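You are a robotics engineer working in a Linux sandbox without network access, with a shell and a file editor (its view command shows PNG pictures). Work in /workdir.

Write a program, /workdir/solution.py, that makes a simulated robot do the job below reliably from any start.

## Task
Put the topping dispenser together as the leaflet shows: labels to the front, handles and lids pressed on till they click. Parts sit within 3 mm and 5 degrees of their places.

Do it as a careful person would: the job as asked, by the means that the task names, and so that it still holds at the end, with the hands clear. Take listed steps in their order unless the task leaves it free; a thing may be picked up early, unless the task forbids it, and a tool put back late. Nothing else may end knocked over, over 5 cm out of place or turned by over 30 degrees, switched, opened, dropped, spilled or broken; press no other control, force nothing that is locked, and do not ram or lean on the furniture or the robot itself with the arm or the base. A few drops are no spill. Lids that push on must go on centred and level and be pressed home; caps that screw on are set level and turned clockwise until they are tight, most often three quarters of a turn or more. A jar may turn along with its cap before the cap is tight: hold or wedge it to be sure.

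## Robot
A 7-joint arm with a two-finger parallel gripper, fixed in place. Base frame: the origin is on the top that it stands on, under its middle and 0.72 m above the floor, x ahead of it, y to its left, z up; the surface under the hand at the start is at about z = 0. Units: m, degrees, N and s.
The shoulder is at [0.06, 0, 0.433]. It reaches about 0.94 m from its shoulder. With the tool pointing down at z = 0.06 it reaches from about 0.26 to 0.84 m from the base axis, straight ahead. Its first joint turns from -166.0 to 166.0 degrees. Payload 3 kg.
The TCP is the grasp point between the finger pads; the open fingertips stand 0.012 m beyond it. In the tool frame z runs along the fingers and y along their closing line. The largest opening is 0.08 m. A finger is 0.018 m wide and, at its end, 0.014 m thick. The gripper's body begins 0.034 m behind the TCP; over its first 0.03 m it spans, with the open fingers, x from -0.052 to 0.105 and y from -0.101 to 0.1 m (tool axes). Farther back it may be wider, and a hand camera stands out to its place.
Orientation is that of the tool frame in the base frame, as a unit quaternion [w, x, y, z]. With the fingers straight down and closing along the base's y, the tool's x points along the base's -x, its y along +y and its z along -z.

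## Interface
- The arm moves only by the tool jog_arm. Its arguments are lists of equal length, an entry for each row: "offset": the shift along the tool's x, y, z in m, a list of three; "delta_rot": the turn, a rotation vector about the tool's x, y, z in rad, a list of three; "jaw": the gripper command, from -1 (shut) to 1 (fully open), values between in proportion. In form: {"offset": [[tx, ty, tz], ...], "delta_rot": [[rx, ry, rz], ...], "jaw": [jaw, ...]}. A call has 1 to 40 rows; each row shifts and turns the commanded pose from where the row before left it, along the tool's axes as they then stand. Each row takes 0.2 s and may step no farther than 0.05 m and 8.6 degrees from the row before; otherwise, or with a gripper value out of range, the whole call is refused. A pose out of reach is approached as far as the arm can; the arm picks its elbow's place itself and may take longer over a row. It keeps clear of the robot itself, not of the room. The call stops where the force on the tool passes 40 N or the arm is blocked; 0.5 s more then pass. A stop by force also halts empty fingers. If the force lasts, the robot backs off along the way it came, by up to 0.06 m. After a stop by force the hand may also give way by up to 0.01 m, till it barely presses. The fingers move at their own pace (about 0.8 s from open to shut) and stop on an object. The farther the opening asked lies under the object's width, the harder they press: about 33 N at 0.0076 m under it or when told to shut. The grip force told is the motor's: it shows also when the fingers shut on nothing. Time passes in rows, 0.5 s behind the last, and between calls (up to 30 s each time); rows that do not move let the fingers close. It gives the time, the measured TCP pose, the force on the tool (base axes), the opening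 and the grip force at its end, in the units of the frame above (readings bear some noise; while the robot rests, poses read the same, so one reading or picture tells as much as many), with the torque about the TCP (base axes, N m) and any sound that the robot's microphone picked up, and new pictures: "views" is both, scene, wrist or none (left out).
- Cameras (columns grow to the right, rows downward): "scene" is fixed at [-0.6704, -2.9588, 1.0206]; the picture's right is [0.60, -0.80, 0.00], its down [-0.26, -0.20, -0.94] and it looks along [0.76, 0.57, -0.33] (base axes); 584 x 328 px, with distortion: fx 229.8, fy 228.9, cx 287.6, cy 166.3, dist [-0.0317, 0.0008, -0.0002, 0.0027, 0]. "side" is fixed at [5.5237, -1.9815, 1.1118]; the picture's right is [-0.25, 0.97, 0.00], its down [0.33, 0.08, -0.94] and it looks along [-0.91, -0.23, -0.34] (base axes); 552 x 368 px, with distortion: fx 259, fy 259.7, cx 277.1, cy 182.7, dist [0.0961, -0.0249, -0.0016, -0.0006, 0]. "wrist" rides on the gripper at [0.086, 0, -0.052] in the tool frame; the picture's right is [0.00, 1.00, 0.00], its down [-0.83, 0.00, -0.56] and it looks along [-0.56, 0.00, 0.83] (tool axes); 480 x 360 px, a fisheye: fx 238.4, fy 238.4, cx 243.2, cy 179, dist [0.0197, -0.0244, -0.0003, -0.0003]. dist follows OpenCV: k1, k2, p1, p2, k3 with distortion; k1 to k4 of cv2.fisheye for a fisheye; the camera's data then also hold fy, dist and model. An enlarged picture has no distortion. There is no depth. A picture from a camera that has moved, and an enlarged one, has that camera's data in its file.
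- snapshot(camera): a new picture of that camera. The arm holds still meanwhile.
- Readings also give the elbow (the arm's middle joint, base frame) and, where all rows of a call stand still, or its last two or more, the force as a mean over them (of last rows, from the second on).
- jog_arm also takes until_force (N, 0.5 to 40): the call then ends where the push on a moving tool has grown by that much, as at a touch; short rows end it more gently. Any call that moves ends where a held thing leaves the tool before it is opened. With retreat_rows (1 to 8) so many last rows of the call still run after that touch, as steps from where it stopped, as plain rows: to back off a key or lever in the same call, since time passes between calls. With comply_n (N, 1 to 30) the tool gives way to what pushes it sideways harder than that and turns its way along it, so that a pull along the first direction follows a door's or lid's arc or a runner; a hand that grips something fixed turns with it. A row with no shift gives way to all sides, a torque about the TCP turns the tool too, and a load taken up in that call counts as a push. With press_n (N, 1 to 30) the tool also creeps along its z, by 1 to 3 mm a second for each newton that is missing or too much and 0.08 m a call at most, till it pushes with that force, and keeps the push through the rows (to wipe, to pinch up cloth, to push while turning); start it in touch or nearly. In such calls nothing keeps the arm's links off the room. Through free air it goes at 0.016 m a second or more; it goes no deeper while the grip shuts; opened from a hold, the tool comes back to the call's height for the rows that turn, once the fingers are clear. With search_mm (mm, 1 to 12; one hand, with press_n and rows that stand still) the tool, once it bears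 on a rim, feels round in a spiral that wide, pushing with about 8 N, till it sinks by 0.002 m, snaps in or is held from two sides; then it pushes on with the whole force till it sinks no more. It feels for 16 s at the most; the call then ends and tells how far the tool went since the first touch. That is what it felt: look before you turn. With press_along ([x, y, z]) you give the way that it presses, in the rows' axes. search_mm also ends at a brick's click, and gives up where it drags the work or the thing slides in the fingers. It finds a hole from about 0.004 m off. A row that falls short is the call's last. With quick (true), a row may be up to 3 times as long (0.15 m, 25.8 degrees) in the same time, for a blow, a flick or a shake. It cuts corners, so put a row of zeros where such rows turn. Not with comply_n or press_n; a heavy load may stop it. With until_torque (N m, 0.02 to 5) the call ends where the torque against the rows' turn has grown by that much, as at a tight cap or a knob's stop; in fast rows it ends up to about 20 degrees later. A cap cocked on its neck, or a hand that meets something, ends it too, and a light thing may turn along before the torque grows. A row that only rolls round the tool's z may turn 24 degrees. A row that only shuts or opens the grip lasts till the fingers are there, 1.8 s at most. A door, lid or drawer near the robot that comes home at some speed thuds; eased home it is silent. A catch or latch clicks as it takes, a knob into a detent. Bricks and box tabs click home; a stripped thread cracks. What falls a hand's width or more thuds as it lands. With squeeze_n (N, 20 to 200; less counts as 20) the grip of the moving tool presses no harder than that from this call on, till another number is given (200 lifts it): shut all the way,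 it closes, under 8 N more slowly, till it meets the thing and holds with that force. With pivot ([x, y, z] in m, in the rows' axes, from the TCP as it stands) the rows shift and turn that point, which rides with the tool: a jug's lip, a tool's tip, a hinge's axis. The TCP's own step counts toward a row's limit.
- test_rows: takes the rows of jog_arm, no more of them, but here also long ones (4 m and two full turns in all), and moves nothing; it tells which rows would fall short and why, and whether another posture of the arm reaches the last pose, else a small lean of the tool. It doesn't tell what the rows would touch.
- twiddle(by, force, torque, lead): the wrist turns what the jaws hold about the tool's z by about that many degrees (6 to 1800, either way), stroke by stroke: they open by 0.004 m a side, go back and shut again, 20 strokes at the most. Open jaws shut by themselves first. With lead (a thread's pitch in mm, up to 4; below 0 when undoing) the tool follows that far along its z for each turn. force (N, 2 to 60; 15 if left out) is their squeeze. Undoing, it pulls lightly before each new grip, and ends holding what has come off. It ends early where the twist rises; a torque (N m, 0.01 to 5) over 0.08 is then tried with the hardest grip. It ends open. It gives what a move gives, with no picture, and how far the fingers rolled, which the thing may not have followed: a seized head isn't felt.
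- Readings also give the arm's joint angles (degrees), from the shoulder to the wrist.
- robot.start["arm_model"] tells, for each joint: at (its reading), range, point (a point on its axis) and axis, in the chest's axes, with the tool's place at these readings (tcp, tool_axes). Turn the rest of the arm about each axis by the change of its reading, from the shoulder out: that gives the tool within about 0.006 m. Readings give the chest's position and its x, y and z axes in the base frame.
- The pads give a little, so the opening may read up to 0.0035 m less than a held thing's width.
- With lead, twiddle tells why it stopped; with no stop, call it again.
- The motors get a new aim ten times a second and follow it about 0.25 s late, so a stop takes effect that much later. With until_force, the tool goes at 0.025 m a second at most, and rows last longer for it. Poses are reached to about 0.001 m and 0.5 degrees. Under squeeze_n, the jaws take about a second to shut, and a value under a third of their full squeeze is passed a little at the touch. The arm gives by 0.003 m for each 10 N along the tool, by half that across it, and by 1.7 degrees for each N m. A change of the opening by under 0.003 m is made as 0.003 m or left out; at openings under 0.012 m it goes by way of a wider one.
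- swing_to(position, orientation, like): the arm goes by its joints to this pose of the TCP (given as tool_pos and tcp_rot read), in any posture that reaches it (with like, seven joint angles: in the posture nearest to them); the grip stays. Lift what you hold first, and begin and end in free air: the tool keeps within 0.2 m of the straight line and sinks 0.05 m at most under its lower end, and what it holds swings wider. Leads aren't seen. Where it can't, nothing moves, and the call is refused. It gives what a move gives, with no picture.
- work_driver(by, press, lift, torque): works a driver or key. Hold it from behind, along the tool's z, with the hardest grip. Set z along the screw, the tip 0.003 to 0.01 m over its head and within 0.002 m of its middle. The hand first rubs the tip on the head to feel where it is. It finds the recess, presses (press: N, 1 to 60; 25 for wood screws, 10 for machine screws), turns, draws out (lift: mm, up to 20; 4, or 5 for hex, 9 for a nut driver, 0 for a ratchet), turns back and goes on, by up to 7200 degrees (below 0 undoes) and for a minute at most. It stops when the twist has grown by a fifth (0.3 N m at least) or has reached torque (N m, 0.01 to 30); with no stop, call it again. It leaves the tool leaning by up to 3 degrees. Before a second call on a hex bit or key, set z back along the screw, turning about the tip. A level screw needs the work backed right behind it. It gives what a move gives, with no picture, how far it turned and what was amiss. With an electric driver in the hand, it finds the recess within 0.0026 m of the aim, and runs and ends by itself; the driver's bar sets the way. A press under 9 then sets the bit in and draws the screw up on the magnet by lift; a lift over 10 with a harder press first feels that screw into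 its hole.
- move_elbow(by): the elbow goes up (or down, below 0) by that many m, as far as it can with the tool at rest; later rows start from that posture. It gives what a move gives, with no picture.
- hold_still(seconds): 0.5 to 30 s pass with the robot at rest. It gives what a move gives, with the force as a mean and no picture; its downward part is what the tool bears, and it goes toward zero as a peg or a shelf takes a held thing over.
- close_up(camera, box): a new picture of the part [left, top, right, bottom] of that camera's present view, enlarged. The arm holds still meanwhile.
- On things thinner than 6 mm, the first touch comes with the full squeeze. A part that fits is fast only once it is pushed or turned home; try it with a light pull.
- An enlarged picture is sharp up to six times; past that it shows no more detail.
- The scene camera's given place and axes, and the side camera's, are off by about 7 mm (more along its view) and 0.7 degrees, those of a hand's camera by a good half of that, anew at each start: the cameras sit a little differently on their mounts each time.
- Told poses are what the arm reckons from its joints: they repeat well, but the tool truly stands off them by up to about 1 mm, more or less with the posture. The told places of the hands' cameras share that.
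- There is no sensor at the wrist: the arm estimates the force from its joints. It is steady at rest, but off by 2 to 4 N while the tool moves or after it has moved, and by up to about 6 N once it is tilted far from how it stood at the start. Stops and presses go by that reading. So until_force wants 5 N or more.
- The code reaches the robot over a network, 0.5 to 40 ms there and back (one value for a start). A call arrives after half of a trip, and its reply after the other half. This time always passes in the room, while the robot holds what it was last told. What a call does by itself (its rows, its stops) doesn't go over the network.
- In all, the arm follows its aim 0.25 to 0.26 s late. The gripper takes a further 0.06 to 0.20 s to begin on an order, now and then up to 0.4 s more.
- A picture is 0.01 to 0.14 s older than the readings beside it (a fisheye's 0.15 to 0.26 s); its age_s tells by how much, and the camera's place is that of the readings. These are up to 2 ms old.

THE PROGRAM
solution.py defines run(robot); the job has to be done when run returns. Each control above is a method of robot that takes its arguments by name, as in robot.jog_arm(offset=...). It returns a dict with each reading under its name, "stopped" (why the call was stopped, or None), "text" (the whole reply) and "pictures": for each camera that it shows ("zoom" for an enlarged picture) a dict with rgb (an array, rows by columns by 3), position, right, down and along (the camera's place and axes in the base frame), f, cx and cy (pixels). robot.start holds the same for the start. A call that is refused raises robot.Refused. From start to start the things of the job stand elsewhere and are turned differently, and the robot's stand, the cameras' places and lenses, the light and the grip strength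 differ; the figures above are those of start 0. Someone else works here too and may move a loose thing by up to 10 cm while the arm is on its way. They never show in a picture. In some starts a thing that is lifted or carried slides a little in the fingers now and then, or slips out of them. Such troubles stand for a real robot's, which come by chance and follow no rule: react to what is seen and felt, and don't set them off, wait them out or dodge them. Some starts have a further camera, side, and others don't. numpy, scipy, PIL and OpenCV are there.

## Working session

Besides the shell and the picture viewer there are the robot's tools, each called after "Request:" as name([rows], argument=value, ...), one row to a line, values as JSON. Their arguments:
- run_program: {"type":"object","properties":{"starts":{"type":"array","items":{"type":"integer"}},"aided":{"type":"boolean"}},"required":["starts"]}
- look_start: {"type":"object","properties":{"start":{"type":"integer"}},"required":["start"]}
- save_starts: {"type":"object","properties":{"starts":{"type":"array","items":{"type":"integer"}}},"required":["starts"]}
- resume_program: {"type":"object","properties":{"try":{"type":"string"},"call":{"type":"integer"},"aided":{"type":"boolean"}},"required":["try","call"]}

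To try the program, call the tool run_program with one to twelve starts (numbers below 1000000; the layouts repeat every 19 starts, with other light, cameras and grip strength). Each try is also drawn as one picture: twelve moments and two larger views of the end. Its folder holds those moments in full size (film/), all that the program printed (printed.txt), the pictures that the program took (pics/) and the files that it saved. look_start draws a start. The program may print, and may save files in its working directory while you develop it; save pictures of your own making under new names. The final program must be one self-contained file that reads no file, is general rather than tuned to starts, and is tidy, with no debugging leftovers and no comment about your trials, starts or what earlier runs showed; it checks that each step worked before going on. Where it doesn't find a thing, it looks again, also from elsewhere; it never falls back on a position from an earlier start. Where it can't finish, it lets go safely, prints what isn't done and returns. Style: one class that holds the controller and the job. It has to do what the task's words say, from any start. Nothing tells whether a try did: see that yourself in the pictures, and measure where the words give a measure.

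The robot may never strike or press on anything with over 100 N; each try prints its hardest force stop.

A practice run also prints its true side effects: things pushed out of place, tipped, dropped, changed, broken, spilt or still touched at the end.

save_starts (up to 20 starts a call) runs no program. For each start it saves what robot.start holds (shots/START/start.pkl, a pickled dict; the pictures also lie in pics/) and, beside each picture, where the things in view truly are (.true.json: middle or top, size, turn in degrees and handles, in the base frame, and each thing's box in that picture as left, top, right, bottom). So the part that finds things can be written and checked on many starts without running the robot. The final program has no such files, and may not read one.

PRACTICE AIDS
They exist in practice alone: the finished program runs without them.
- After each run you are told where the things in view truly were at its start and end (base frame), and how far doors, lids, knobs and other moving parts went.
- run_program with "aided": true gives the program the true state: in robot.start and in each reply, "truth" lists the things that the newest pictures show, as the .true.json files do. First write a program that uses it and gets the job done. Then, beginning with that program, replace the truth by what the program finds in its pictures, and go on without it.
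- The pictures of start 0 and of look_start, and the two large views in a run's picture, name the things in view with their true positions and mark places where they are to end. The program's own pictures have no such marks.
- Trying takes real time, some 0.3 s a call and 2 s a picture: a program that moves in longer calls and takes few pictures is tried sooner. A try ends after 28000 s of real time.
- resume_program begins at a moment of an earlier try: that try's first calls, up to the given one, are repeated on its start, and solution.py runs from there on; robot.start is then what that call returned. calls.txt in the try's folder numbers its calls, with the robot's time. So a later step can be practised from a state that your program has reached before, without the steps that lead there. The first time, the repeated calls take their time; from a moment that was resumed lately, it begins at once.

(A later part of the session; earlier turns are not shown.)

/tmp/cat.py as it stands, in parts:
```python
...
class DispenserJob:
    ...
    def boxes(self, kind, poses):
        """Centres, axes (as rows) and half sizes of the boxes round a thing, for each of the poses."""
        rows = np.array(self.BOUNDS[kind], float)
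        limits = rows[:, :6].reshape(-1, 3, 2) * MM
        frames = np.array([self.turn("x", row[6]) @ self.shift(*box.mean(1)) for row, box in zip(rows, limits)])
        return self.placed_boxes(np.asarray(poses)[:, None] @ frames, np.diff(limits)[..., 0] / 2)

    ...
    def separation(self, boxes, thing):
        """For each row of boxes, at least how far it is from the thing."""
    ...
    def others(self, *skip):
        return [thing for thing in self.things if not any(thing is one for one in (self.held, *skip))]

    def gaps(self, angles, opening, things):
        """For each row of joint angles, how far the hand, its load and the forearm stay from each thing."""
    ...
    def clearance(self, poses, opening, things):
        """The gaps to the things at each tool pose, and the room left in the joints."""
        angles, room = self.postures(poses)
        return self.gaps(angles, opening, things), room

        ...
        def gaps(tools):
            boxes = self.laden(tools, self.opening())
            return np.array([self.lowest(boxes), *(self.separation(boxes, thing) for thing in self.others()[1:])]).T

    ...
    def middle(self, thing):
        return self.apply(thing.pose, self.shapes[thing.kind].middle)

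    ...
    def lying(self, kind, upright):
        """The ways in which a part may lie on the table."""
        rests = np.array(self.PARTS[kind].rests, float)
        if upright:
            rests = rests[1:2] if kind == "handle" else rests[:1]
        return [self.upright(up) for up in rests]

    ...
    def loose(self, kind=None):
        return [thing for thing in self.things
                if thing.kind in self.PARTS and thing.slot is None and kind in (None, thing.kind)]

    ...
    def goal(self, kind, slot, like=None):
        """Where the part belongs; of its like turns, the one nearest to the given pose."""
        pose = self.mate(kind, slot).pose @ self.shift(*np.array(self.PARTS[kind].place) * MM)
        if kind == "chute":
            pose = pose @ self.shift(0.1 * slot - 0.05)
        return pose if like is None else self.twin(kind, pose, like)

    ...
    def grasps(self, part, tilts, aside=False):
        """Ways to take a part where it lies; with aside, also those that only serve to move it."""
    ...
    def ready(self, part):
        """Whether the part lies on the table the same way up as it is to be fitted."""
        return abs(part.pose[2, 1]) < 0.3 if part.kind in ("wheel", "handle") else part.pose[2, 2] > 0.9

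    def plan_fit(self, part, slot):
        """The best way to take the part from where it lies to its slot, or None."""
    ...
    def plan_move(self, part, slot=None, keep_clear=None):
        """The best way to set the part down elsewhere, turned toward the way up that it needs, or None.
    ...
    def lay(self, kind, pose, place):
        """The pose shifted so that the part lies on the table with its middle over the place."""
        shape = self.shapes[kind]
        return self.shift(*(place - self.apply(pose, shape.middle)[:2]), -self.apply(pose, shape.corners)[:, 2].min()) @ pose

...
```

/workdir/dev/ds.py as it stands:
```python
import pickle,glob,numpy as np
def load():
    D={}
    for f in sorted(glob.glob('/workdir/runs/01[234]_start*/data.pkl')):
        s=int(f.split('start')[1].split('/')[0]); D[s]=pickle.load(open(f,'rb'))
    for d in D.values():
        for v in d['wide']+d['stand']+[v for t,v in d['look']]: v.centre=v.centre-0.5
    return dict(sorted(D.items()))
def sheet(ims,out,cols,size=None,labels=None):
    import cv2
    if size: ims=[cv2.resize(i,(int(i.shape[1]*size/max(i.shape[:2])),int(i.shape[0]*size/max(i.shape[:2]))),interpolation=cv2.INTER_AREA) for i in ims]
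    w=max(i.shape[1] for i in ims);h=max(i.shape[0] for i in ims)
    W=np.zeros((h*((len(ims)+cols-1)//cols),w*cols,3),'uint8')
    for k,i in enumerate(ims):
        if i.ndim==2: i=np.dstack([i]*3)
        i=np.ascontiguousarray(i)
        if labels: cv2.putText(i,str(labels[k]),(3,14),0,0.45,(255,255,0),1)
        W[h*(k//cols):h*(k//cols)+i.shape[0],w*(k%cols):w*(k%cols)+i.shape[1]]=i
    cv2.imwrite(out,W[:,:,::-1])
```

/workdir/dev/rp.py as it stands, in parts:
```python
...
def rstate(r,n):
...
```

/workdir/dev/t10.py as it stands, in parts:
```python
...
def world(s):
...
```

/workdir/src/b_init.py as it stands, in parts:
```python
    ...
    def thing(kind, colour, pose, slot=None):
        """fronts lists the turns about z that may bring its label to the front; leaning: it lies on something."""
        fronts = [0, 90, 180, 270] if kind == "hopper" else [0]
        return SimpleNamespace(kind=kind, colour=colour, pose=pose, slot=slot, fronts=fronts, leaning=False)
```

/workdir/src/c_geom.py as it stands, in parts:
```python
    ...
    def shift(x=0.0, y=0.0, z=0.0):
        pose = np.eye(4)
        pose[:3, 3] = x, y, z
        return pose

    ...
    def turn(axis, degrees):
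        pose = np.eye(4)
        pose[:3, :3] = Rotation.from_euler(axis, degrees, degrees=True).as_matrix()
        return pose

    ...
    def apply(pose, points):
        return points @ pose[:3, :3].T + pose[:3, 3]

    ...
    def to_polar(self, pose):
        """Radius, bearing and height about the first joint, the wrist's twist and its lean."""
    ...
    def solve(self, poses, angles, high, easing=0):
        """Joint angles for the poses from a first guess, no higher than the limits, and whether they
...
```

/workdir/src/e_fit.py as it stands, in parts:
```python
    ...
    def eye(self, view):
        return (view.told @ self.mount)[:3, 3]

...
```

```bash
cd /workdir; grep -v " pic " runs/029_start18/log.txt | awk '$1>=800 && $1<=925 || $1>=1150' | cut -c1-220; cat dev/dbg.py; cat dev/rp.py; cat dev/sh.py
```

```text
tool_pos: [0.2104, 0.1869, 0.174]
tcp_rot: [-0.094, -0.493, 0.864, -0.049]
wrist_force: [0.7, 0.1, 0.9]
wrist_torque: [0.05, -0.16, 0.14]
grip_width: 0.0307
gripper_force: 44.2
joint angl
 805  679 grip handle 0.86 [-0.6 -0.9 0.8 -0.1 -0.6 0.1] 0.861 [-0.6 -0.9 0.8 -0.2 -0.6 0.1] T[-0.4 -1.40 1.00] y-8.8 t72
 809  684 put handle [1.50 0.7 -0 0.1 0 -0] [-1.35 -0.74 5.85]
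 813  689 PLAN handle 1 handle fit -10 63.49 [0.285 33.66 0.13 22.07 15.07 -9.77]
 818  698 look handle 0.786 [6.90 -3.00 -0.8 0 -0 -3.10] T[1.30 -0.2 -0.7] y-0.3 t90
 828  714 look handle 0.775 [-0.5 0.4 -1.10 0 -0 -0.1] T[0.7 0.1 -1.00] y-0.4 t90
 830  716 width 0.0307 [-2.85 0.64 0.09]
 832  717 creep (30 [3.00 5.00 9.00 10.00 12.00 14.00 14.00 13.00])
 844  726 grip handle 0.826 [-0.8 -0.6 0.1 0 -3.60 0.1] 0.831 [-0.8 -0.6 0.2 0 -3.60 0.2] T[0.3 -0.7 -0.7] y-1.0 t93
 844  726 mate chute 0.722 [-0.5 -1.50 -0.1 0 0 0] 0.724 [-0.5 -1.60 -0.1 0 0 0] T[0.4 -0.8 -0.2] y0.1 t0
 852  732 grip handle 0.816 [-0.1 -0.6 -0.2 0 0 0.1] 0.817 [-0.1 -0.6 -0.2 0 0 0.1] T[0.1 -1.10 -0.3] y-0.1 t90
 852  732 mate chute 0.79 [0.5 0.1 -0.1 0 0 0] 0.79 [0.5 0.1 -0.1 0 0 0] T[0.9 -1.10 -0.3] y0.1 t0
 863  741   * snap stopped in row 11: the force on the tool changed by as much as was asked; the commanded po [-0.9 -1.20 0.1]
 863  741 push -0.185 [-0.4 0.2 -0 0.1 -0.2 0.1] [-0.9 -1.20 0.1] snap T[0.3 -1.20 -0.2] y0.2 t90 rel[49.70 -38.00 130.00] -180
 873  750 seated handle 0.792 [-0.7 -0.5 0.2 0.3 -0 -0.4] T[0.3 -1.40 -0.2] y0.1 t90 rel[50.00 -40.30 130.00] -180
 877  754 look hopper 0.657 [-0.3 -0.9 -0.1 0 0 0.1] T[0.9 -1.30 -0.5] y89.6 t0
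 877  754 side 0 0.522 0.0052
 877  754 side 270 0.13 0.0958
 877  754 label (0) T[0.9 -1.30 -0.5] y-0.4 t0
 878  754 PLAN hopper 0 hopper fit 10 5.04 [0.311 54.62 0.231 2.43 0 10.00]
 882  760 look hopper 0.883 [-0.5 0 -0.4 0 0 -0] T[0.5 -1.30 -0.9] y-0.5 t0
 891  776 look hopper 0.744 [-0.7 0 -0.2 0 0 0] T[-0.2 -1.30 -0.7] y-0.4 t0
 893  778 width 0.0561 [0.09 -1.38 -0.33]
 895  779 creep (48 [11.00 12.00 12.00 12.00 10.00 10.00 12.00 15.00 20.00 23.00 26.00 26.00])
 910  792 grip hopper 0.787 [0.2 -0.6 0.4 -0.1 -0.3 0] 0.787 [0.2 -0.6 0.4 -0.1 -0.3 0] T[0.9 -0.6 -0.1] y-0.2 t0
 910  792 mate chute 0.769 [0.3 0.8 -0.1 0 0 0.1] 0.823 [0.3 1.10 -0.8 0 0 0.1] T[0.7 -0.1 -0.4] y0.2 t0
 919  799 grip hopper 0.79 [0.1 0 -0.1 -0 -0.1 0] 0.79 [0.1 0 -0.1 -0 -0.1 0] T[0.3 -1.40 0] y0.2 t0
 919  799 mate chute 0.822 [0 -0.3 -0 0 0 -0] 0.823 [0 -0.2 -0.4 0 0 -0] T[0.6 -0.4 -0.5] y0.2 t0
1173 1045 study hopper 0.398 1.00
1182 1053 leaning 0.366 0.817 [1.40 3.80 -2.90 9.00 -3.90 -1.20]
1182 1053 study hopper 0.767 1.00
1182 1053 side 90 0.997 0.00524
1182 1053 found hopper orange 0.646 [0.314 0.095 0.033] T[0.8 -0.8 -0.8] y179.1 t80
1182 1053 ERROR hopper 1 there is no way to take a hopper and fit it
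1207 1079 study hopper 0.388 1.00
1216 1087 leaning 0.385 0.796 [1.20 3.10 -2.20 8.80 -3.70 -1.00]
1216 1087 study hopper 0.746 1.00
1216 1087 side 90 0.997 0.00556
1216 1087 found hopper orange 0.661 [0.314 0.095 0.034] T[1.10 -1.10 -0.1] y179.6 t80
1216 1087 ERROR hopper 1 there is no way to take a hopper and fit it
1241 1113 study hopper 0.401 1.00
1249 1122 leaning 0.393 0.802 [1.20 3.00 -2.50 8.70 -3.80 -1.00]
1249 1122 study hopper 0.752 1.00
1249 1122 side 90 0.997 0.00432
1249 1122 found hopper orange 0.641 [0.314 0.095 0.033] T[0.9 -0.9 -0.5] y178.7 t80
1250 1122 ERROR hopper 1 there is no way to take a hopper and fit it
1276 1149 study hopper 0.391 1.00
1285 1157 leaning 0.39 0.798 [1.10 3.00 -2.10 8.80 -3.60 -1.00]
1285 1157 study hopper 0.748 1.00
1285 1157 side 90 0.997 0.00477
1286 1157 found hopper orange 0.651 [0.314 0.095 0.034] T[1.10 -1.00 -0] y-179.7 t80
1286 1157 ERROR hopper 1 there is no way to take a hopper and fit it
1312 1184 study hopper 0.394 1.00
1322 1193 leaning 0.412 0.77 [1.20 3.00 -2.80 8.50 -3.70 -1.00]
1322 1193 study hopper 0.72 1.00
1322 1193 side 90 0.998 0.00447
1322 1193 found hopper orange 0.655 [0.314 0.095 0.033] T[1.00 -0.9 -0.5] y178.6 t80
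1322 1193 PLAN hopper 1 hopper move 0 172.19 [0.367 4.30 0.03 145.70 0 0]
1330 1205 look hopper 0.715 [-0.5 -0.3 -0.3 0.8 -0 -0.1] T[0.5 -1.30 -0.2] y-179.6 t80
1353 1219 look hopper 0.615 [0.7 2.20 0.3 0.4 -0.1 -0.1] T[1.20 0.8 0.4] y-179.5 t80
1358 1221 width 0.0561 [-2.18 0.88 -0.14]
1360 1222 snag [0.304 0.071] -0.00445 -1.00
1361 1222 snag [0.304 0.071] -0.00445 -1.00
1361 1222 snag [0.304 0.071] -0.00445 -1.00
1361 1222 snag [0.304 0.071] -0.00445 -1.00
1361 1222 snag [0.304 0.071] -0.00445 -1.00
1361 1222 snag [0.304 0.071] -0.00445 -1.00
1361 1222 creep None
1363 1222 route 3 [0.254 16.30 0.049 50.86 -0.38 -0.573] [0.367 4.30 0.06 145.70 0 0]
1377 1232 grip hopper 0.588 [-1.10 -0 -4.20 0.1 0.7 -0] 0.702 [-1.90 -0 -0.2 0.2 -0 -0.1] T[-0.4 0.5 3.40] y180.0 t81
1384 1237   * None stopped in row 10: the force on the tool changed by as much as was asked; the commanded po [-1.79 0.14 4.47]
1384 1237 put hopper [0.5 0.2 -0.4 -0.4 -0.2 -0] [-1.79 0.14 4.47]
1388 1242 PLAN hopper 1 hopper move 0 78.47 [0.379 6.08 0.028 -6.08 0 0]
1392 1247 look hopper 0.877 [0.5 -0.5 -0.6 -0 0 -0.3] T[1.40 -0.2 -0.6] y-89.6 t90
1402 1262 look hopper 0.45 [-3.30 -6.70 0.4 0 -0 0] T[-1.90 -6.90 0.4] y-89.6 t90
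1402 1262 ERROR hopper 1 the hopper has moved
1405 1267 PLAN hopper 1 hopper move 0 79.61 [0.373 3.67 0.028 146.33 0 0]
1411 1276 look hopper 0.731 [2.10 6.90 -0.1 -0 0 -0] T[0.2 0.1 -0.1] y-89.6 t90
1423 1293 look hopper 0.889 [-0.8 -0.7 -0.3 -0 0 -0.4] T[-0.4 -0.4 -0.3] y-90.0 t90
1425 1295 width 0.0561 [-1.64 -1.10 -0.15]
1426 1296 creep (50 [6.00 9.00 12.00 12.00 10.00 9.00 9.00 5.00 5.00 5.00 5.00 5.00 5.00])
1433 1302 hop True True [5.00 24.00 -5.00 160.00 -29.00 -5.00 -21.00] [6.00 24.00 -1.00 161.00 -5.00 -5.00 -48.00]
1438 1306 hop True True [6.00 34.00 -7.00 153.00 -28.00 -8.00 -76.00] [5.00 34.00 -1.00 154.00 -6.00 -8.00 -103.00]
1446 1311 grip hopper 0.896 [1.00 -0.1 -0.1 0.3 -0.1 -0.1] 0.896 [1.00 -0.2 -0.1 0.3 -0.1 -0] T[0.8 -0.4 -0.8] y-170.2 t90
1451 1316 put hopper [0.8 -0.2 -0.9 -0.2 0.3 -0] [-1.07 -0.27 2.47]
1453 1319 hop True True [4.00 40.00 -7.00 148.00 -32.00 -8.00 -119.00] [4.00 35.00 -1.00 152.00 -6.00 -6.00 -141.00]
1455 1322 PLAN hopper 1 hopper move -25 53.19 [0.248 1.87 0.08 -61.87 0 65.00]
1460 1328 look hopper 0.896 [-0.4 -0.1 -0.6 0 -0 -0] T[1.20 -0.6 -0.6] y84.6 t90
1468 1341 look hopper 0.909 [-0 0.3 -0.8 0 -0 -0.2] T[1.10 -0.4 -0.8] y84.4 t90
1469 1343 width 0.0561 [-1.01 0.31 0.91]
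1470 1344 creep (50 [5.00 6.00 7.00 8.00 8.00 9.00 9.00 10.00 10.00 10.00 10.00 10.00 11.00])
1474 1347 hop True True [-9.00 28.00 15.00 156.00 37.00 -3.00 -135.00] [-5.00 26.00 8.00 160.00 15.00 -6.00 -106.00]
1478 1351 hop True True [61.00 30.00 -42.00 156.00 30.00 25.00 -51.00] [38.00 23.00 -27.00 155.00 3.00 28.00 -24.00]
1483 1356 hop True True [22.00 30.00 -23.00 143.00 29.00 62.00 -8.00] [-5.00 29.00 -3.00 143.00 22.00 60.00 2.00]
1490 1360 grip hopper 0.858 [-0.9 0 -0.4 -0.1 -0.2 -0] 0.858 [-1.00 0 -0.4 -0.1 -0.2 -0] T[-0.6 -0.9 0.4] y-179.7 t0
1495 1365   * None stopped in row 9: the force on the tool changed by as much as was asked; the commanded pos [-4.50 1.40 0.9]
1495 1365 put hopper [-0.5 -1.40 0.3 -0 0 -0.2] [-4.50 1.40 0.9]
1497 1368 hop True True [-17.00 38.00 -3.00 141.00 41.00 67.00 -1.00] [-43.00 36.00 18.00 145.00 27.00 60.00 11.00]
import time as _time, pickle as _pickle
_KIND={'dispenser stand':'stand','chute':'chute','paddle wheel':'wheel','green hopper':'hopper','orange hopper':'hopper','dispenser handle':'handle','hopper lid':'lid','leaflet':'leaflet'}
_T0=_time.time(); _LOG=open('log.txt','w'); _N=[0]; _TR=[[]]
def _fmt(x):
    if isinstance(x,(float,np.floating)): return '%.3g'%x if abs(x)<1 else '%.2f'%x
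    if isinstance(x,np.ndarray): return '['+' '.join(_fmt(float(round(v,3))) for v in x.ravel())+']'
    if isinstance(x,(list,tuple)): return '('+' '.join(_fmt(v) for v in x)+')'
    if isinstance(x,dict): return '{'+' '.join('%s:%s'%(k,_fmt(v)) for k,v in x.items())+'}'
    return str(x)
def _log(self,*a):
    _LOG.write('%4.0f %4.0f '%(_time.time()-_T0,self.reading.get('clock',0))+' '.join(_fmt(x) for x in a)+'\n'); _LOG.flush()
def _delta(self,a,b,axes=None):
    R=np.eye(3) if axes is None else axes[:3,:3]
    return np.r_[(b[:3,3]-a[:3,3])@R*1000,Rotation.from_matrix(b[:3,:3]@a[:3,:3].T).as_rotvec(degrees=True)@R].round(1)
def _truth(self,thing,pose=None,rel=False):
    pose=thing.pose if pose is None else pose
    c=self.apply(pose,self.shapes[thing.kind].middle)
    ts=[t for t in _TR[0] if _KIND.get(t['name'])==thing.kind]
    if not ts: return 'T-'
    t=min(ts,key=lambda t:np.linalg.norm(t['centre']-c)); yaw=np.degrees(np.arctan2(pose[1,0],pose[0,0]))
    per={'chute':180,'lid':90,'handle':180}.get(thing.kind,360)
    out='T'+_fmt(((c-t['centre'])*1000).round(1))+' y%.1f t%s'%((yaw-t['yaw']+per/2)%per-per/2,t['tilt'])
    st=[u for u in _TR[0] if u['name']=='dispenser stand']
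    if rel and st: out+=' rel'+_fmt(((np.array(t['centre'])-[*st[0]['centre'][:2],0])@self.turn('z',st[0]['yaw'])[:3,:3]*1000).round(1))+' %d'%((t['yaw']-st[0]['yaw']+180)%360-180)
    return out
def _show(self,name,v,items):
    _N[0]+=1; sc=1.5
    im=cv2.resize((255*(v.rgb/255.)**0.6).astype('uint8'),None,fx=sc,fy=sc,interpolation=cv2.INTER_CUBIC)
    for kind,pose in items:
        shape=self.shapes[kind]
        idx,n,w=self.edges(v,shape,pose,[*[(self.shapes[k],p) for k,p in items if p is not pose],*self.hand(v)])
        if not len(idx): continue
        p=self.project(v,self.apply(pose,shape.points[idx])); m,c=self.find_edges(v,p,n,2)
        for q,mm,cc in zip(p,m,c):
            col=(0,255,0) if abs(mm)<0.8 and cc>0.3 else (255,255,0) if abs(mm)<1.5 and cc>0.3 else (255,0,255)
            cv2.circle(im,tuple(int(round(x*8)) for x in (q+0.5)*sc-0.5),10,col,-1,cv2.LINE_AA,3)
    cv2.imwrite('d%03d_%s_%s.jpg'%(_N[0],name,items[0][0]),im[::-1,::-1,::-1])
    keep={k:x for k,x in vars(v).items() if k not in('tones','hand')}
    _pickle.dump(dict(view=keep,items=items,mount=self.mount,grip=self.grip,things=[(t.kind,t.colour,t.pose,t.slot,t is self.held) for t in self.things],truth=_TR[0]),open('d%03d.pkl'%_N[0],'wb'))
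    self.log('   pic',_N[0])
class _Spy:
    def __init__(s,r): s.r=r; s.start=r.start; s.Refused=r.Refused; _pickle.dump(r.start,open('start.pkl','wb'))
    def __getattr__(s,n):
        f=getattr(s.r,n)
        def call(**k):
            out=f(**k)
            if out.get('truth'): _TR[0]=out['truth']
            return out
        return call
DispenserJob.log=_log; DispenserJob.delta=_delta; DispenserJob.truth=_truth; DispenserJob.show=_show
def run(robot):
    try: DispenserJob(_Spy(robot)).run()
    except Exception:
        import traceback; traceback.print_exc(); _LOG.write(traceback.format_exc()); _LOG.flush()
from off import *
import json,pickle
def rdir(r): return glob.glob('/workdir/runs/%s_start%s'%tuple(r.split('_')))[0]
def rjob(r): return Job(SimpleNamespace(start=pickle.load(open(rdir(r)+'/start.pkl','rb'))))
def rviews(j,r,cam='wrist'):
    out=[]
    for f in sorted(glob.glob(rdir(r)+'/pics/*_%s.json'%cam)):
        p=json.load(open(f)); p['rgb']=cv2.imread(f[:-4]+'png')[:,:,::-1].copy()
        v=j.read_picture(p); v.tool=v.told@np.linalg.inv(j.LENS); v.opening=0.08; v.name=f.split('/')[-1]; out.append(v)
    return out
def rstate(r,n):
    j=rjob(r); d=pickle.load(open(rdir(r)+'/d%03d.pkl'%n,'rb')); j.mount=d['mount']; j.grip=d['grip']; j.things=[]
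    for k,c,P,slot,held in d['things']:
        t=j.thing(k,c,P); t.slot=slot; j.things.append(t)
        if held: j.held=t
        if k=='stand': j.stand=t
    v=SimpleNamespace(**d['view']); j.tool=v.tool; j.reading=dict(j.reading,grip_width=v.opening)
    return j,v,d
import sys,glob,cv2
sys.path.insert(0,'/workdir/dev')
from ds import sheet
# usage: sh.py size cols run:n,n,n ...
size,cols=int(sys.argv[1]),int(sys.argv[2]); ims=[];lab=[]
for a in sys.argv[3:]:
    run,ns=a.split(':')
    d=glob.glob('/workdir/runs/%s_start%s'%tuple(run.split('_')))[0]
    for n in ns.split(','):
        for f in sorted(glob.glob(d+('/d%03d_*.jpg'%int(n) if n.isdigit() else '/d*_%s*.jpg'%n))):
            ims.append(cv2.imread(f)[:,:,::-1]); lab.append(run+' '+f.split('/')[-1][:-4])
sheet(ims,'/tmp/a.png',cols,size,lab)
```

```bash
cd /workdir; grep -v " pic " runs/029_start18/log.txt | awk '$2>=800 && $2<=925' | cut -c1-220; grep -n "pic" runs/029_start18/log.txt | awk '$3>=800 && $3<=925 || $3>=1240 && $3<=1270' | cut -c1-60 | tr '\n' ';'
```

```text
 929  808   * None stopped in row 8: the force on the tool changed by as much as was asked; the commanded pos [-0.9 0.8 -0.2]
 929  808 push 0.508 [0.3 0.3 0.5 -0.1 0.1 -0.2] [-0.9 0.8 -0.2] T[-0.1 -1.30 -0.4] y-0.1 t0 rel[-49.00 3.90 199.00] 0
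 933  812 seated hopper 0.916 [0.3 0.4 0.3 0.1 0 -0.2] T[-0.4 -1.40 -0.9] y0.2 t0 rel[-49.00 3.90 199.00] 0
 933  812 label (0) T[1.00 -1.00 -0.6] y0.1 t0
 933  812 PLAN hopper 1 hopper fit 30 22.33 [0.331 37.01 0.231 -69.86 -0 30.00]
 939  820 look hopper 0.914 [-0.6 0.6 0.1 0 0 -0] T[0.4 -0.4 -0.5] y0.0 t0
 943  826 look hopper 0.838 [-0.2 -0.3 0.1 0 0 -0] T[0.2 -0.7 -0.4] y-0.0 t0
 944  829 width 0.0561 [-0.94 -0.2 -0.62]
 946  830 creep (33 [11.00 13.00 17.00 22.00 25.00 26.00 26.00 26.00 26.00])
 946  830 hop True True [18.00 18.00 -4.00 163.00 -54.00 29.00 0] [30.00 11.00 -14.00 166.00 -44.00 30.00 -8.00]
 948  832   * None the held thing left the tool; the commanded pose is now the measured one [0.5 0.1 -0.6]
 948  832 ERROR hopper 1 the arm was stopped
 948  833 DROPPED hopper [0.293 0.035 0.046] T[-20.30 -60.80 59.30] y1.0 t80
 962  850 still lid 2 0.948
 979  861 study hopper 0.386 1.00
 990  869 leaning 0.35 0.391 [-0.6 -1.00 3.70 -1.10 -0 -1.30]
 990  869 study hopper 0.35 1.00
 990  869 not found hopper orange 0.585 [0.312 0.093 0.028] T[-0.6 -2.90 -5.90] y91.3 t80
1001  876 study hopper 0.559 1.00
1008  881 leaning 0.474 0.818 [1.00 2.90 -4.10 9.00 -3.60 0.2]
1008  881 study hopper 0.768 1.00
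1009  881 side 90 0.999 0.00329
1009  881 found hopper orange 0.58 [0.314 0.095 0.032] T[0.9 -0.7 -1.60] y-178.6 t80
1009  881 ERROR hopper 1 there is no way to take a hopper and fit it
1035  909 study hopper 0.391 1.00
1044  917 leaning 0.374 0.809 [1.00 2.90 -3.20 8.90 -3.70 -1.10]
1044  917 study hopper 0.759 1.00
1044  917 side 90 0.997 0.00446
1044  917 found hopper orange 0.648 [0.314 0.095 0.033] T[1.30 -0.9 -0.9] y179.8 t80
1044  917 ERROR hopper 1 there is no way to take a hopper and fit it
258: 933  812    pic 62;262: 939  820    pic 63;264: 943  826    pic 64;273: 979  861    pic 65;276: 990  869    pic 66;
```

```bash
cd /workdir; ls runs/029_start18 | grep jpg | sed -n '63,100p' | tr '\n' ' '; python3 dev/sh.py 420 4 029_18:63,65,66,67,68,90,91,92 2>&1 | tail -1
```

```text
d063_take_hopper.jpg d064_take_hopper.jpg d065_study_hopper.jpg d066_study_hopper.jpg d067_study_hopper.jpg d068_study_hopper.jpg d069_study_hopper.jpg d070_study_hopper.jpg d071_study_hopper.jpg d072_study_hopper.jpg d073_study_hopper.jpg d074_study_hopper.jpg d075_study_hopper.jpg d076_study_hopper.jpg d077_study_hopper.jpg d078_study_hopper.jpg d079_study_hopper.jpg d080_study_hopper.jpg d081_study_hopper.jpg d082_study_hopper.jpg d083_study_hopper.jpg d084_study_hopper.jpg d085_study_hopper.jpg d086_study_hopper.jpg d087_take_hopper.jpg d088_take_hopper.jpg d089_put_hopper.jpg d090_take_hopper.jpg d091_take_hopper.jpg d092_take_hopper.jpg d093_take_hopper.jpg d094_put_hopper.jpg d095_take_hopper.jpg d096_take_hopper.jpg d097_put_hopper.jpg 
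```

View /tmp/a.png

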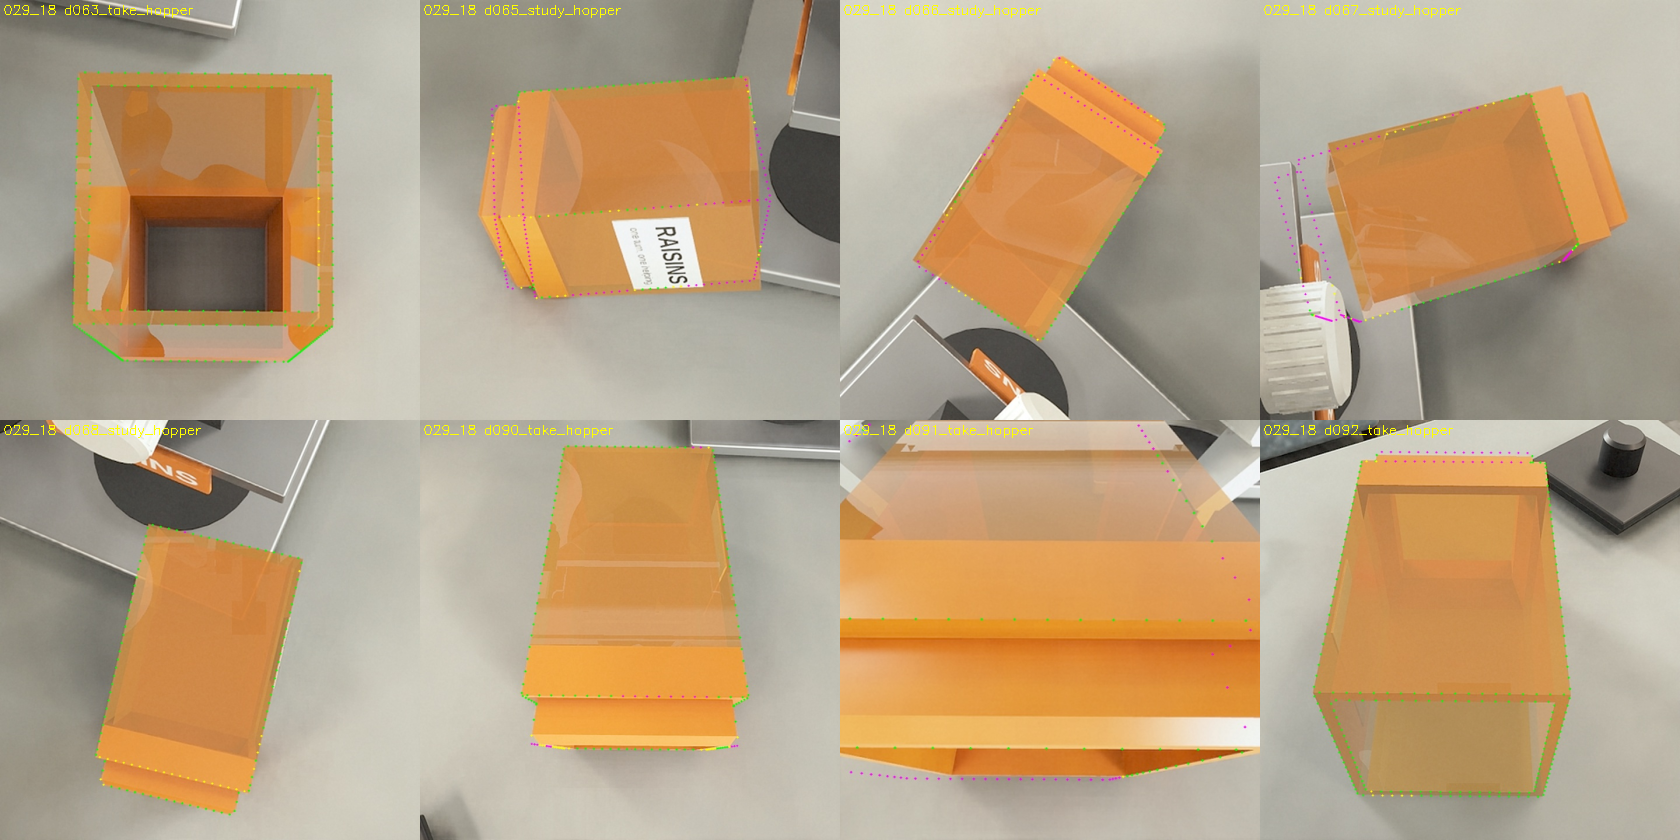

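```bash
cd /workdir; for f in runs/0{2,1}*/log.txt; do awk -v f=$f '/ width /{w=$2} /held thing left/{printf "%s dt=%d ", substr(f,6,12), $2-w; p=1} /DROPPED|HANGING/{if(p){print substr($0,11,90); p=0}}' $f; done 2>/dev/null; cat > dev/t49.py <<'E'
from rp import *
j,v,d=rstate('029_18',68)
j.table+=[j.middle(t)[:2] for t in j.loose()]+list(j.apply(j.stand.pose,j.shapes['stand'].corners)[:,:2])+[(0.352,-0.049),(0.43,0.018),(0.388,0.638),(0.483,0.376)]
part=j.thing('hopper','orange',d['items'][0][1]); part.leaning=True; j.things.append(part)
for tilts in (range(-20,41,10),(-60,-50,-40,-30,50,60,70)):
  gs=j.grasps(part,tilts,True); print(len(gs))
  for g in gs:
    T=part.pose@np.linalg.inv(g.grip); gaps,room=j.clearance([j.shift(z=u)@T for u in (0,0.04,0.08)],g.opening,j.others(part))
    k=gaps.min(0).argmin(); print(g.tilt,np.linalg.inv(g.grip)[:3,3].round(3),j.to_polar(T).round(2),room.round(),j.others(part)[k].kind,(gaps[:,k]*1000).round())
E
cd dev; OMP_NUM_THREADS=1 python3 t49.py | cut -c1-150 | awk 'NR<40'
```

```text
020_start18/ dt=4 DROPPED chute
020_start7/l dt=2 DROPPED chute
020_start9/l dt=7 DROPPED handle
022_start1/l dt=3 DROPPED chute
022_start18/ dt=1 DROPPED wheel
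022_start18/ dt=5 DROPPED wheel
022_start18/ dt=3 DROPPED wheel
022_start4/l dt=3 DROPPED wheel
022_start4/l dt=5 DROPPED handle
022_start7/l dt=37 DROPPED handle
022_start8/l dt=6 DROPPED wheel
022_start8/l dt=4 DROPPED hopper
024_start1/l dt=5 DROPPED chute [0.299 -0.122 0.126] T[-15.00 -98.40 139.70] y4.7 t90
024_start16/ dt=3 DROPPED wheel [0.407 0.369 0.099] T[-35.00 -21.80 81.30] y-35.8 t90
024_start16/ dt=7 DROPPED handle [0.476 0.249 0.131] T[42.80 -202.90 115.20] y16.3 t89
024_start16/ dt=11 024_start16/ dt=7 DROPPED lid [0.421 0.363 0.207] T[-4.50 -6.00 207.00] y-7.2 t0
024_start18/ dt=5 DROPPED wheel [0.338 0.391 0.049] T[-4.20 -10.10 31.40] y-8.2 t90
026_start1/l dt=7 DROPPED hopper [0.4 -0.132 0.167] T[165.70 26.10 15.90] y-47.7 t0
026_start1/l dt=4 DROPPED lid [0.23 -0.329 0.157] T[22.40 -4.20 156.30] y13.9 t0
026_start18/ dt=30 DROPPED handle [0.472 0.23 0.075] T[-40.60 93.00 65.00] y25.0 t180
029_start1/l dt=11 DROPPED handle [0.483 -0.155 0.048] T[7.10 -1.10 38.00] y-21.6 t0
029_start18/ dt=4 DROPPED wheel [0.311 0.39 0.147] T[34.60 -57.70 128.80] y-13.9 t90
029_start18/ dt=3 DROPPED hopper [0.293 0.035 0.046] T[-20.30 -60.80 59.30] y1.0 t80
029_start5/l dt=11 DROPPED chute [0.134 0.21 0.11] T[-46.70 39.10 121.70] y-42.4 t90
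029_start9/l dt=6 DROPPED wheel [0.367 0.135 0.139] T[-86.20 82.70 121.30] y51.2 t90
24
-20 [0.   0.   0.08] [  0.29  25.13   0.04 222.1   -0.2  -20.  ] [0. 1. 4.] stand [-51. -31.   9.]
-10 [-0.   -0.    0.08] [  0.29  25.13   0.04 222.09  -0.2  -10.  ] [0. 0. 0.] stand [-52. -12.  17.]
0 [-0.   -0.    0.08] [  0.29  25.13   0.04 222.07  -0.2    0.  ] [0. 0. 0.] stand [-33.   7.  16.]
10 [ 0.   -0.    0.08] [  0.29  25.13   0.04 222.05  -0.2   10.  ] [-1.  0.  0.] chute [-22. -24.   3.]
-10 [ 0.   -0.    0.08] [  0.29  25.13   0.04  42.05   0.2  -10.  ] [ 0.  6. 13.] stand [-23.  10.  15.]
0 [-0.   -0.    0.08] [ 0.29 25.13  0.04 42.07  0.2  -0.  ] [13. 19. 18.] stand [-27.   7.  16.]
10 [-0.   -0.    0.08] [ 0.29 25.13  0.04 42.09  0.2  10.  ] [26. 32. 26.] stand [-36.   3.  17.]
20 [0.   0.   0.08] [ 0.29 25.13  0.04 42.1   0.2  20.  ] [40. 41. 37.] stand [-47.  -7.  18.]
30 [ 0.   -0.    0.08] [ 0.29 25.13  0.04 42.12  0.21 30.  ] [54. 53. 49.] stand [-53. -18.  19.]
40 [-0.   -0.    0.08] [ 0.29 25.13  0.04 42.14  0.21 40.  ] [59. 66. 61.] chute [-48. -58. -27.]
-20 [-0.   -0.    0.09] [  0.3   26.39   0.04 220.85  -0.2  -20.  ] [0. 1. 5.] stand [-42. -29.  11.]
-10 [-0.   -0.    0.09] [  0.3   26.39   0.04 220.83  -0.2  -10.  ] [0. 0. 0.] stand [-44. -10.   9.]
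0 [ 0.   -0.    0.09] [  0.3   26.39   0.04 220.81  -0.2    0.  ] [0. 0. 0.] stand [-31.   5.   7.]
10 [ 0.   -0.    0.09] [  0.3   26.39   0.04 220.8   -0.2   10.  ] [0. 0. 0.] chute [-24. -24.   4.]
-10 [ 0.   -0.    0.09] [  0.3   26.39   0.04  40.8    0.2  -10.  ] [ 1.  7. 14.] stand [-21.   5.   6.]
0 [ 0.   -0.    0.09] [ 0.3  26.39  0.04 40.81  0.2  -0.  ] [14. 20. 20.] handle [-29. -19.  -5.]
10 [-0.   -0.    0.09] [ 0.3  26.39  0.04 40.83  0.2  10.  ] [28. 34. 28.] handle [-37. -26. -10.]
20 [-0.   -0.    0.09] [ 0.3  26.39  0.04 40.85  0.2  20.  ] [42. 44. 39.] stand [-45.  -5.  11.]
30 [-0.   -0.    0.09] [ 0.3  26.39  0.04 40.87  0.21 30.  ] [55. 56. 51.] stand [-55. -16.  12.]
40 [-0.   -0.    0.09] [ 0.3  26.39  0.04 40.89  0.21 40.  ] [59. 66. 64.] chute [-43. -59. -29.]
10 [ 0.   -0.    0.02] [   0.25   16.49    0.03 -129.3    -0.2    10.  ] [-1.  0.  2.] stand [-27.  11.  50.]
20 [-0.    0.    0.02] [   0.25   16.49    0.03 -129.32   -0.2    20.  ] [-1. -1. -1.] stand [-8. 28. 53.]
-20 [-0.    0.    0.02] [  0.25  16.49   0.03  50.68   0.2  -20.  ] [ -1.  -1. -19.] robot [43. 36. 27.]
-10 [ 0.   -0.    0.02] [  0.25  16.49   0.03  50.7    0.2  -10.  ] [-1.  0.  1.] handle [28. 26. 26.]
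14
-60 [ 0.   -0.    0.08] [  0.29  25.13   0.04 222.18  -0.24 -60.  ] [7. 7. 8.] stand [-67. -55. -55.]
-50 [ 0.   -0.    0.08] [  0.29  25.13   0.04 222.16  -0.22 -50.  ] [6. 7. 8.] chute [-53. -66. -32.]
-40 [-0.   -0.    0.08] [  0.29  25.13   0.04 222.14  -0.21 -40.  ] [5. 6. 7.] chute [-48. -58. -21.]
-30 [ 0.   -0.    0.08] [  0.29  25.13   0.04 222.12  -0.21 -30.  ] [3. 4. 6.] stand [-51. -50. -10.]
50 [ 0.   -0.    0.08] [ 0.29 25.13  0.04 42.16  0.22 50.  ] [55. 63. 65.] chute [-53. -66. -32.]
60 [ 0.   -0.    0.08] [ 0.29 25.13  0.04 42.18  0.24 60.  ] [50. 58. 64.] stand [-67. -52. -12.]
70 [ 0.   -0.    0.08] [ 0.29 25.13  0.04 42.21  0.26 70.  ] [45. 52. 59.] stand [-78. -55. -22.]
-60 [-0.    0.    0.09] [  0.3   26.39   0.04 220.93  -0.24 -60.  ] [7. 7. 8.] stand [-65. -54. -54.]
-50 [0.   0.   0.09] [  0.3   26.39   0.04 220.91  -0.22 -50.  ] [6. 7. 8.] chute [-51. -66. -34.]
-40 [-0.   -0.    0.09] [  0.3   26.39   0.04 220.89  -0.21 -40.  ] [5. 6. 7.] chute [-43. -59. -29.]
-30 [-0.   -0.    0.09] [  0.3   26.39   0.04 220.87  -0.21 -30.  ] [3. 5. 7.] chute [-41. -49. -20.]
50 [0.   0.   0.09] [ 0.3  26.39  0.04 40.91  0.22 50.  ] [55. 63. 65.] chute [-51. -66. -34.]
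60 [-0.    0.    0.09] [ 0.3  26.39  0.04 40.93  0.24 60.  ] [50. 58. 65.] stand [-65. -50. -10.]
```

```bash
cd /workdir; cat > dev/t50.py <<'E'
# Monte Carlo: parts dropped along their carry; is there a way to take them?
from t10 import *
import os,pickle
rng=np.random.default_rng(int(os.environ.get('S',0)))
def cases(s,n=2):
    j=world(s); j.things=[t for t in j.things if t.pose[2,3]>-0.5]
    j.table+=[j.middle(t)[:2] for t in j.loose()]+list(j.apply(j.stand.pose,j.shapes['stand'].corners)[:,:2])
    order=sorted((0,1),key=lambda sl:j.to_polar(j.stand.pose@j.shift(0.1*sl-0.05)@j.DOWN)[0])
    for k in j.PARTS:
        for slot in order:
            c=[p for p in j.loose(k) if k!='hopper' or p.colour==j.colours[slot]]
            if not c: return
            part=c[0]; home=part.pose; goal=j.goal(k,slot)
            for i in range(n):
                u=rng.uniform(0,1)**1.5; h=0.03+u*goal[2,3]*1.2
                xy=home[:2,3]+u*(goal[:2,3]-home[:2,3])+rng.normal(0,0.015+0.3*h,2)
                rests=j.lying(k,False); R=rests[rng.choice(len(rests))]
                spin=j.turn('z',90*rng.integers(4)) if k=='hopper' else np.eye(4)
                part.pose=j.lay(k,j.turn('z',rng.uniform(0,360))@R@spin,xy)
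                b=j.boxes(k,[part.pose]); dep=[(j.separation(b,t)[0],t.kind) for t in j.others(part)]
                yield j,part,slot,min(dep),j.separation(b,j.stand)[0]
            part.pose=goal; part.slot=slot
if __name__=='__main__':
  tot=dict(ok=0,over=0,stand=0,fail=0)
  for s in [int(a) for a in sys.argv[1:]] or D:
    for j,part,slot,dep,ds in cases(s):
        loc=(np.linalg.solve(j.stand.pose,j.shift(*j.middle(part)))[:2,3]*1000).round()
        if ds<-0.004: tot['stand']+=1; continue
        if dep[0]<-0.004 and dep[1]!='robot' or dep[0]<-0.03: tot['over']+=1; continue
        keep=list(j.things); pose=part.pose
        p=j.plan_move(part) or (j.plan_fit(part,slot) if j.ready(part) else None)
        j.things=keep; part.pose=pose
        tot['ok' if p else 'fail']+=1
        if not p: print(s,part.kind,'up',part.pose[2,:3].round(1),'r %.2f'%j.to_polar(j.shift(*j.middle(part))@j.DOWN)[0],'loc',loc,'gap %.0f'%(ds*1000),'%s %.0f'%(dep[1],dep[0]*1000),flush=True)
  print(tot)
E
cd dev; export OMP_NUM_THREADS=1; time (python3 t50.py 0 1 2 3 4 5 6 7 8 > /tmp/a.txt 2>&1 &  python3 t50.py 9 10 11 12 13 14 15 16 17 18 > /tmp/b.txt 2>&1; wait); cat /tmp/a.txt /tmp/b.txt
```

```text
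0 handle up [0. 1. 0.] r 0.45 loc [-119.   28.] gap -3 stand -3
0 lid up [ 0.6  0.  -0.8] r 0.31 loc [ 62. 108.] gap 10 stand 10
2 hopper up [ 0.  0. -1.] r 0.25 loc [  26. -117.] gap 15 stand 15
2 hopper up [ 0. -1.  0.] r 0.17 loc [ 150. -188.] gap 94 robot 41
3 hopper up [1. 0. 0.] r 0.27 loc [-64. 118.] gap 3 stand 3
3 lid up [ 0.6  0.  -0.8] r 0.45 loc [-126.  -62.] gap -3 stand -3
4 wheel up [0. 0. 1.] r 0.43 loc [67. 81.] gap -4 stand -4
4 handle up [0. 0. 1.] r 0.37 loc [125.  48.] gap 1 stand 1
4 lid up [ 0.6  0.  -0.8] r 0.47 loc [-123. -134.] gap 45 leaflet 34
5 wheel up [0. 0. 1.] r 0.33 loc [-128.  -18.] gap 0 stand 0
5 lid up [ 0.  0. -1.] r 0.50 loc [  52. -102.] gap 6 stand 6
6 hopper up [ 0.  0. -1.] r 0.18 loc [193. -56.] gap 52 robot 22
7 handle up [0. 0. 1.] r 0.35 loc [43. 97.] gap 16 stand 16
8 hopper up [-0.  1.  0.] r 0.70 loc [133.  73.] gap 0 stand 0
{'ok': 100, 'over': 10, 'stand': 56, 'fail': 14}
9 wheel up [0. 0. 1.] r 0.40 loc [110.  90.] gap 1 stand 1
9 handle up [0. 0. 1.] r 0.48 loc [ 17. 129.] gap 47 stand 47
10 handle up [0. 1. 0.] r 0.29 loc [-130.    3.] gap 5 stand 5
11 chute up [1. 0. 0.] r 0.32 loc [-182.   65.] gap 48 hopper 26
11 handle up [0. 0. 1.] r 0.53 loc [   1. -104.] gap 23 stand 23
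12 handle up [0. 0. 1.] r 0.58 loc [-192.  -56.] gap 69 stand 69
13 chute up [0. 1. 0.] r 0.49 loc [171. -30.] gap 20 stand 20
13 wheel up [0. 0. 1.] r 0.23 loc [-126.   44.] gap 0 stand 0
13 handle up [0. 0. 1.] r 0.32 loc [-136.  -68.] gap 14 stand 14
13 lid up [ 0.6  0.  -0.8] r 0.31 loc [24. 91.] gap -1 stand -1
15 hopper up [ 0.  0. -1.] r 0.44 loc [  53. -107.] gap 4 stand 4
16 chute up [0. 1. 0.] r 0.22 loc [ -1. 174.] gap 75 hopper 8
16 handle up [0. 0. 1.] r 0.43 loc [-122.  -26.] gap 0 stand 0
16 hopper up [-0.  1.  0.] r 0.26 loc [-30. 152.] gap 33 stand 33
16 lid up [ 0.6  0.  -0.8] r 0.46 loc [-132.  -56.] gap 1 stand 1
17 hopper up [-0.  1.  0.] r 0.54 loc [180. -44.] gap 22 stand 22
18 chute up [1. 0. 0.] r 0.44 loc [-43. 128.] gap 16 stand 16
18 handle up [0. 0. 1.] r 0.41 loc [-30.  96.] gap 21 stand 21
{'ok': 115, 'over': 7, 'stand': 60, 'fail': 18}
real	1m10.774s
user	1m55.185s
sys	0m2.751s
```

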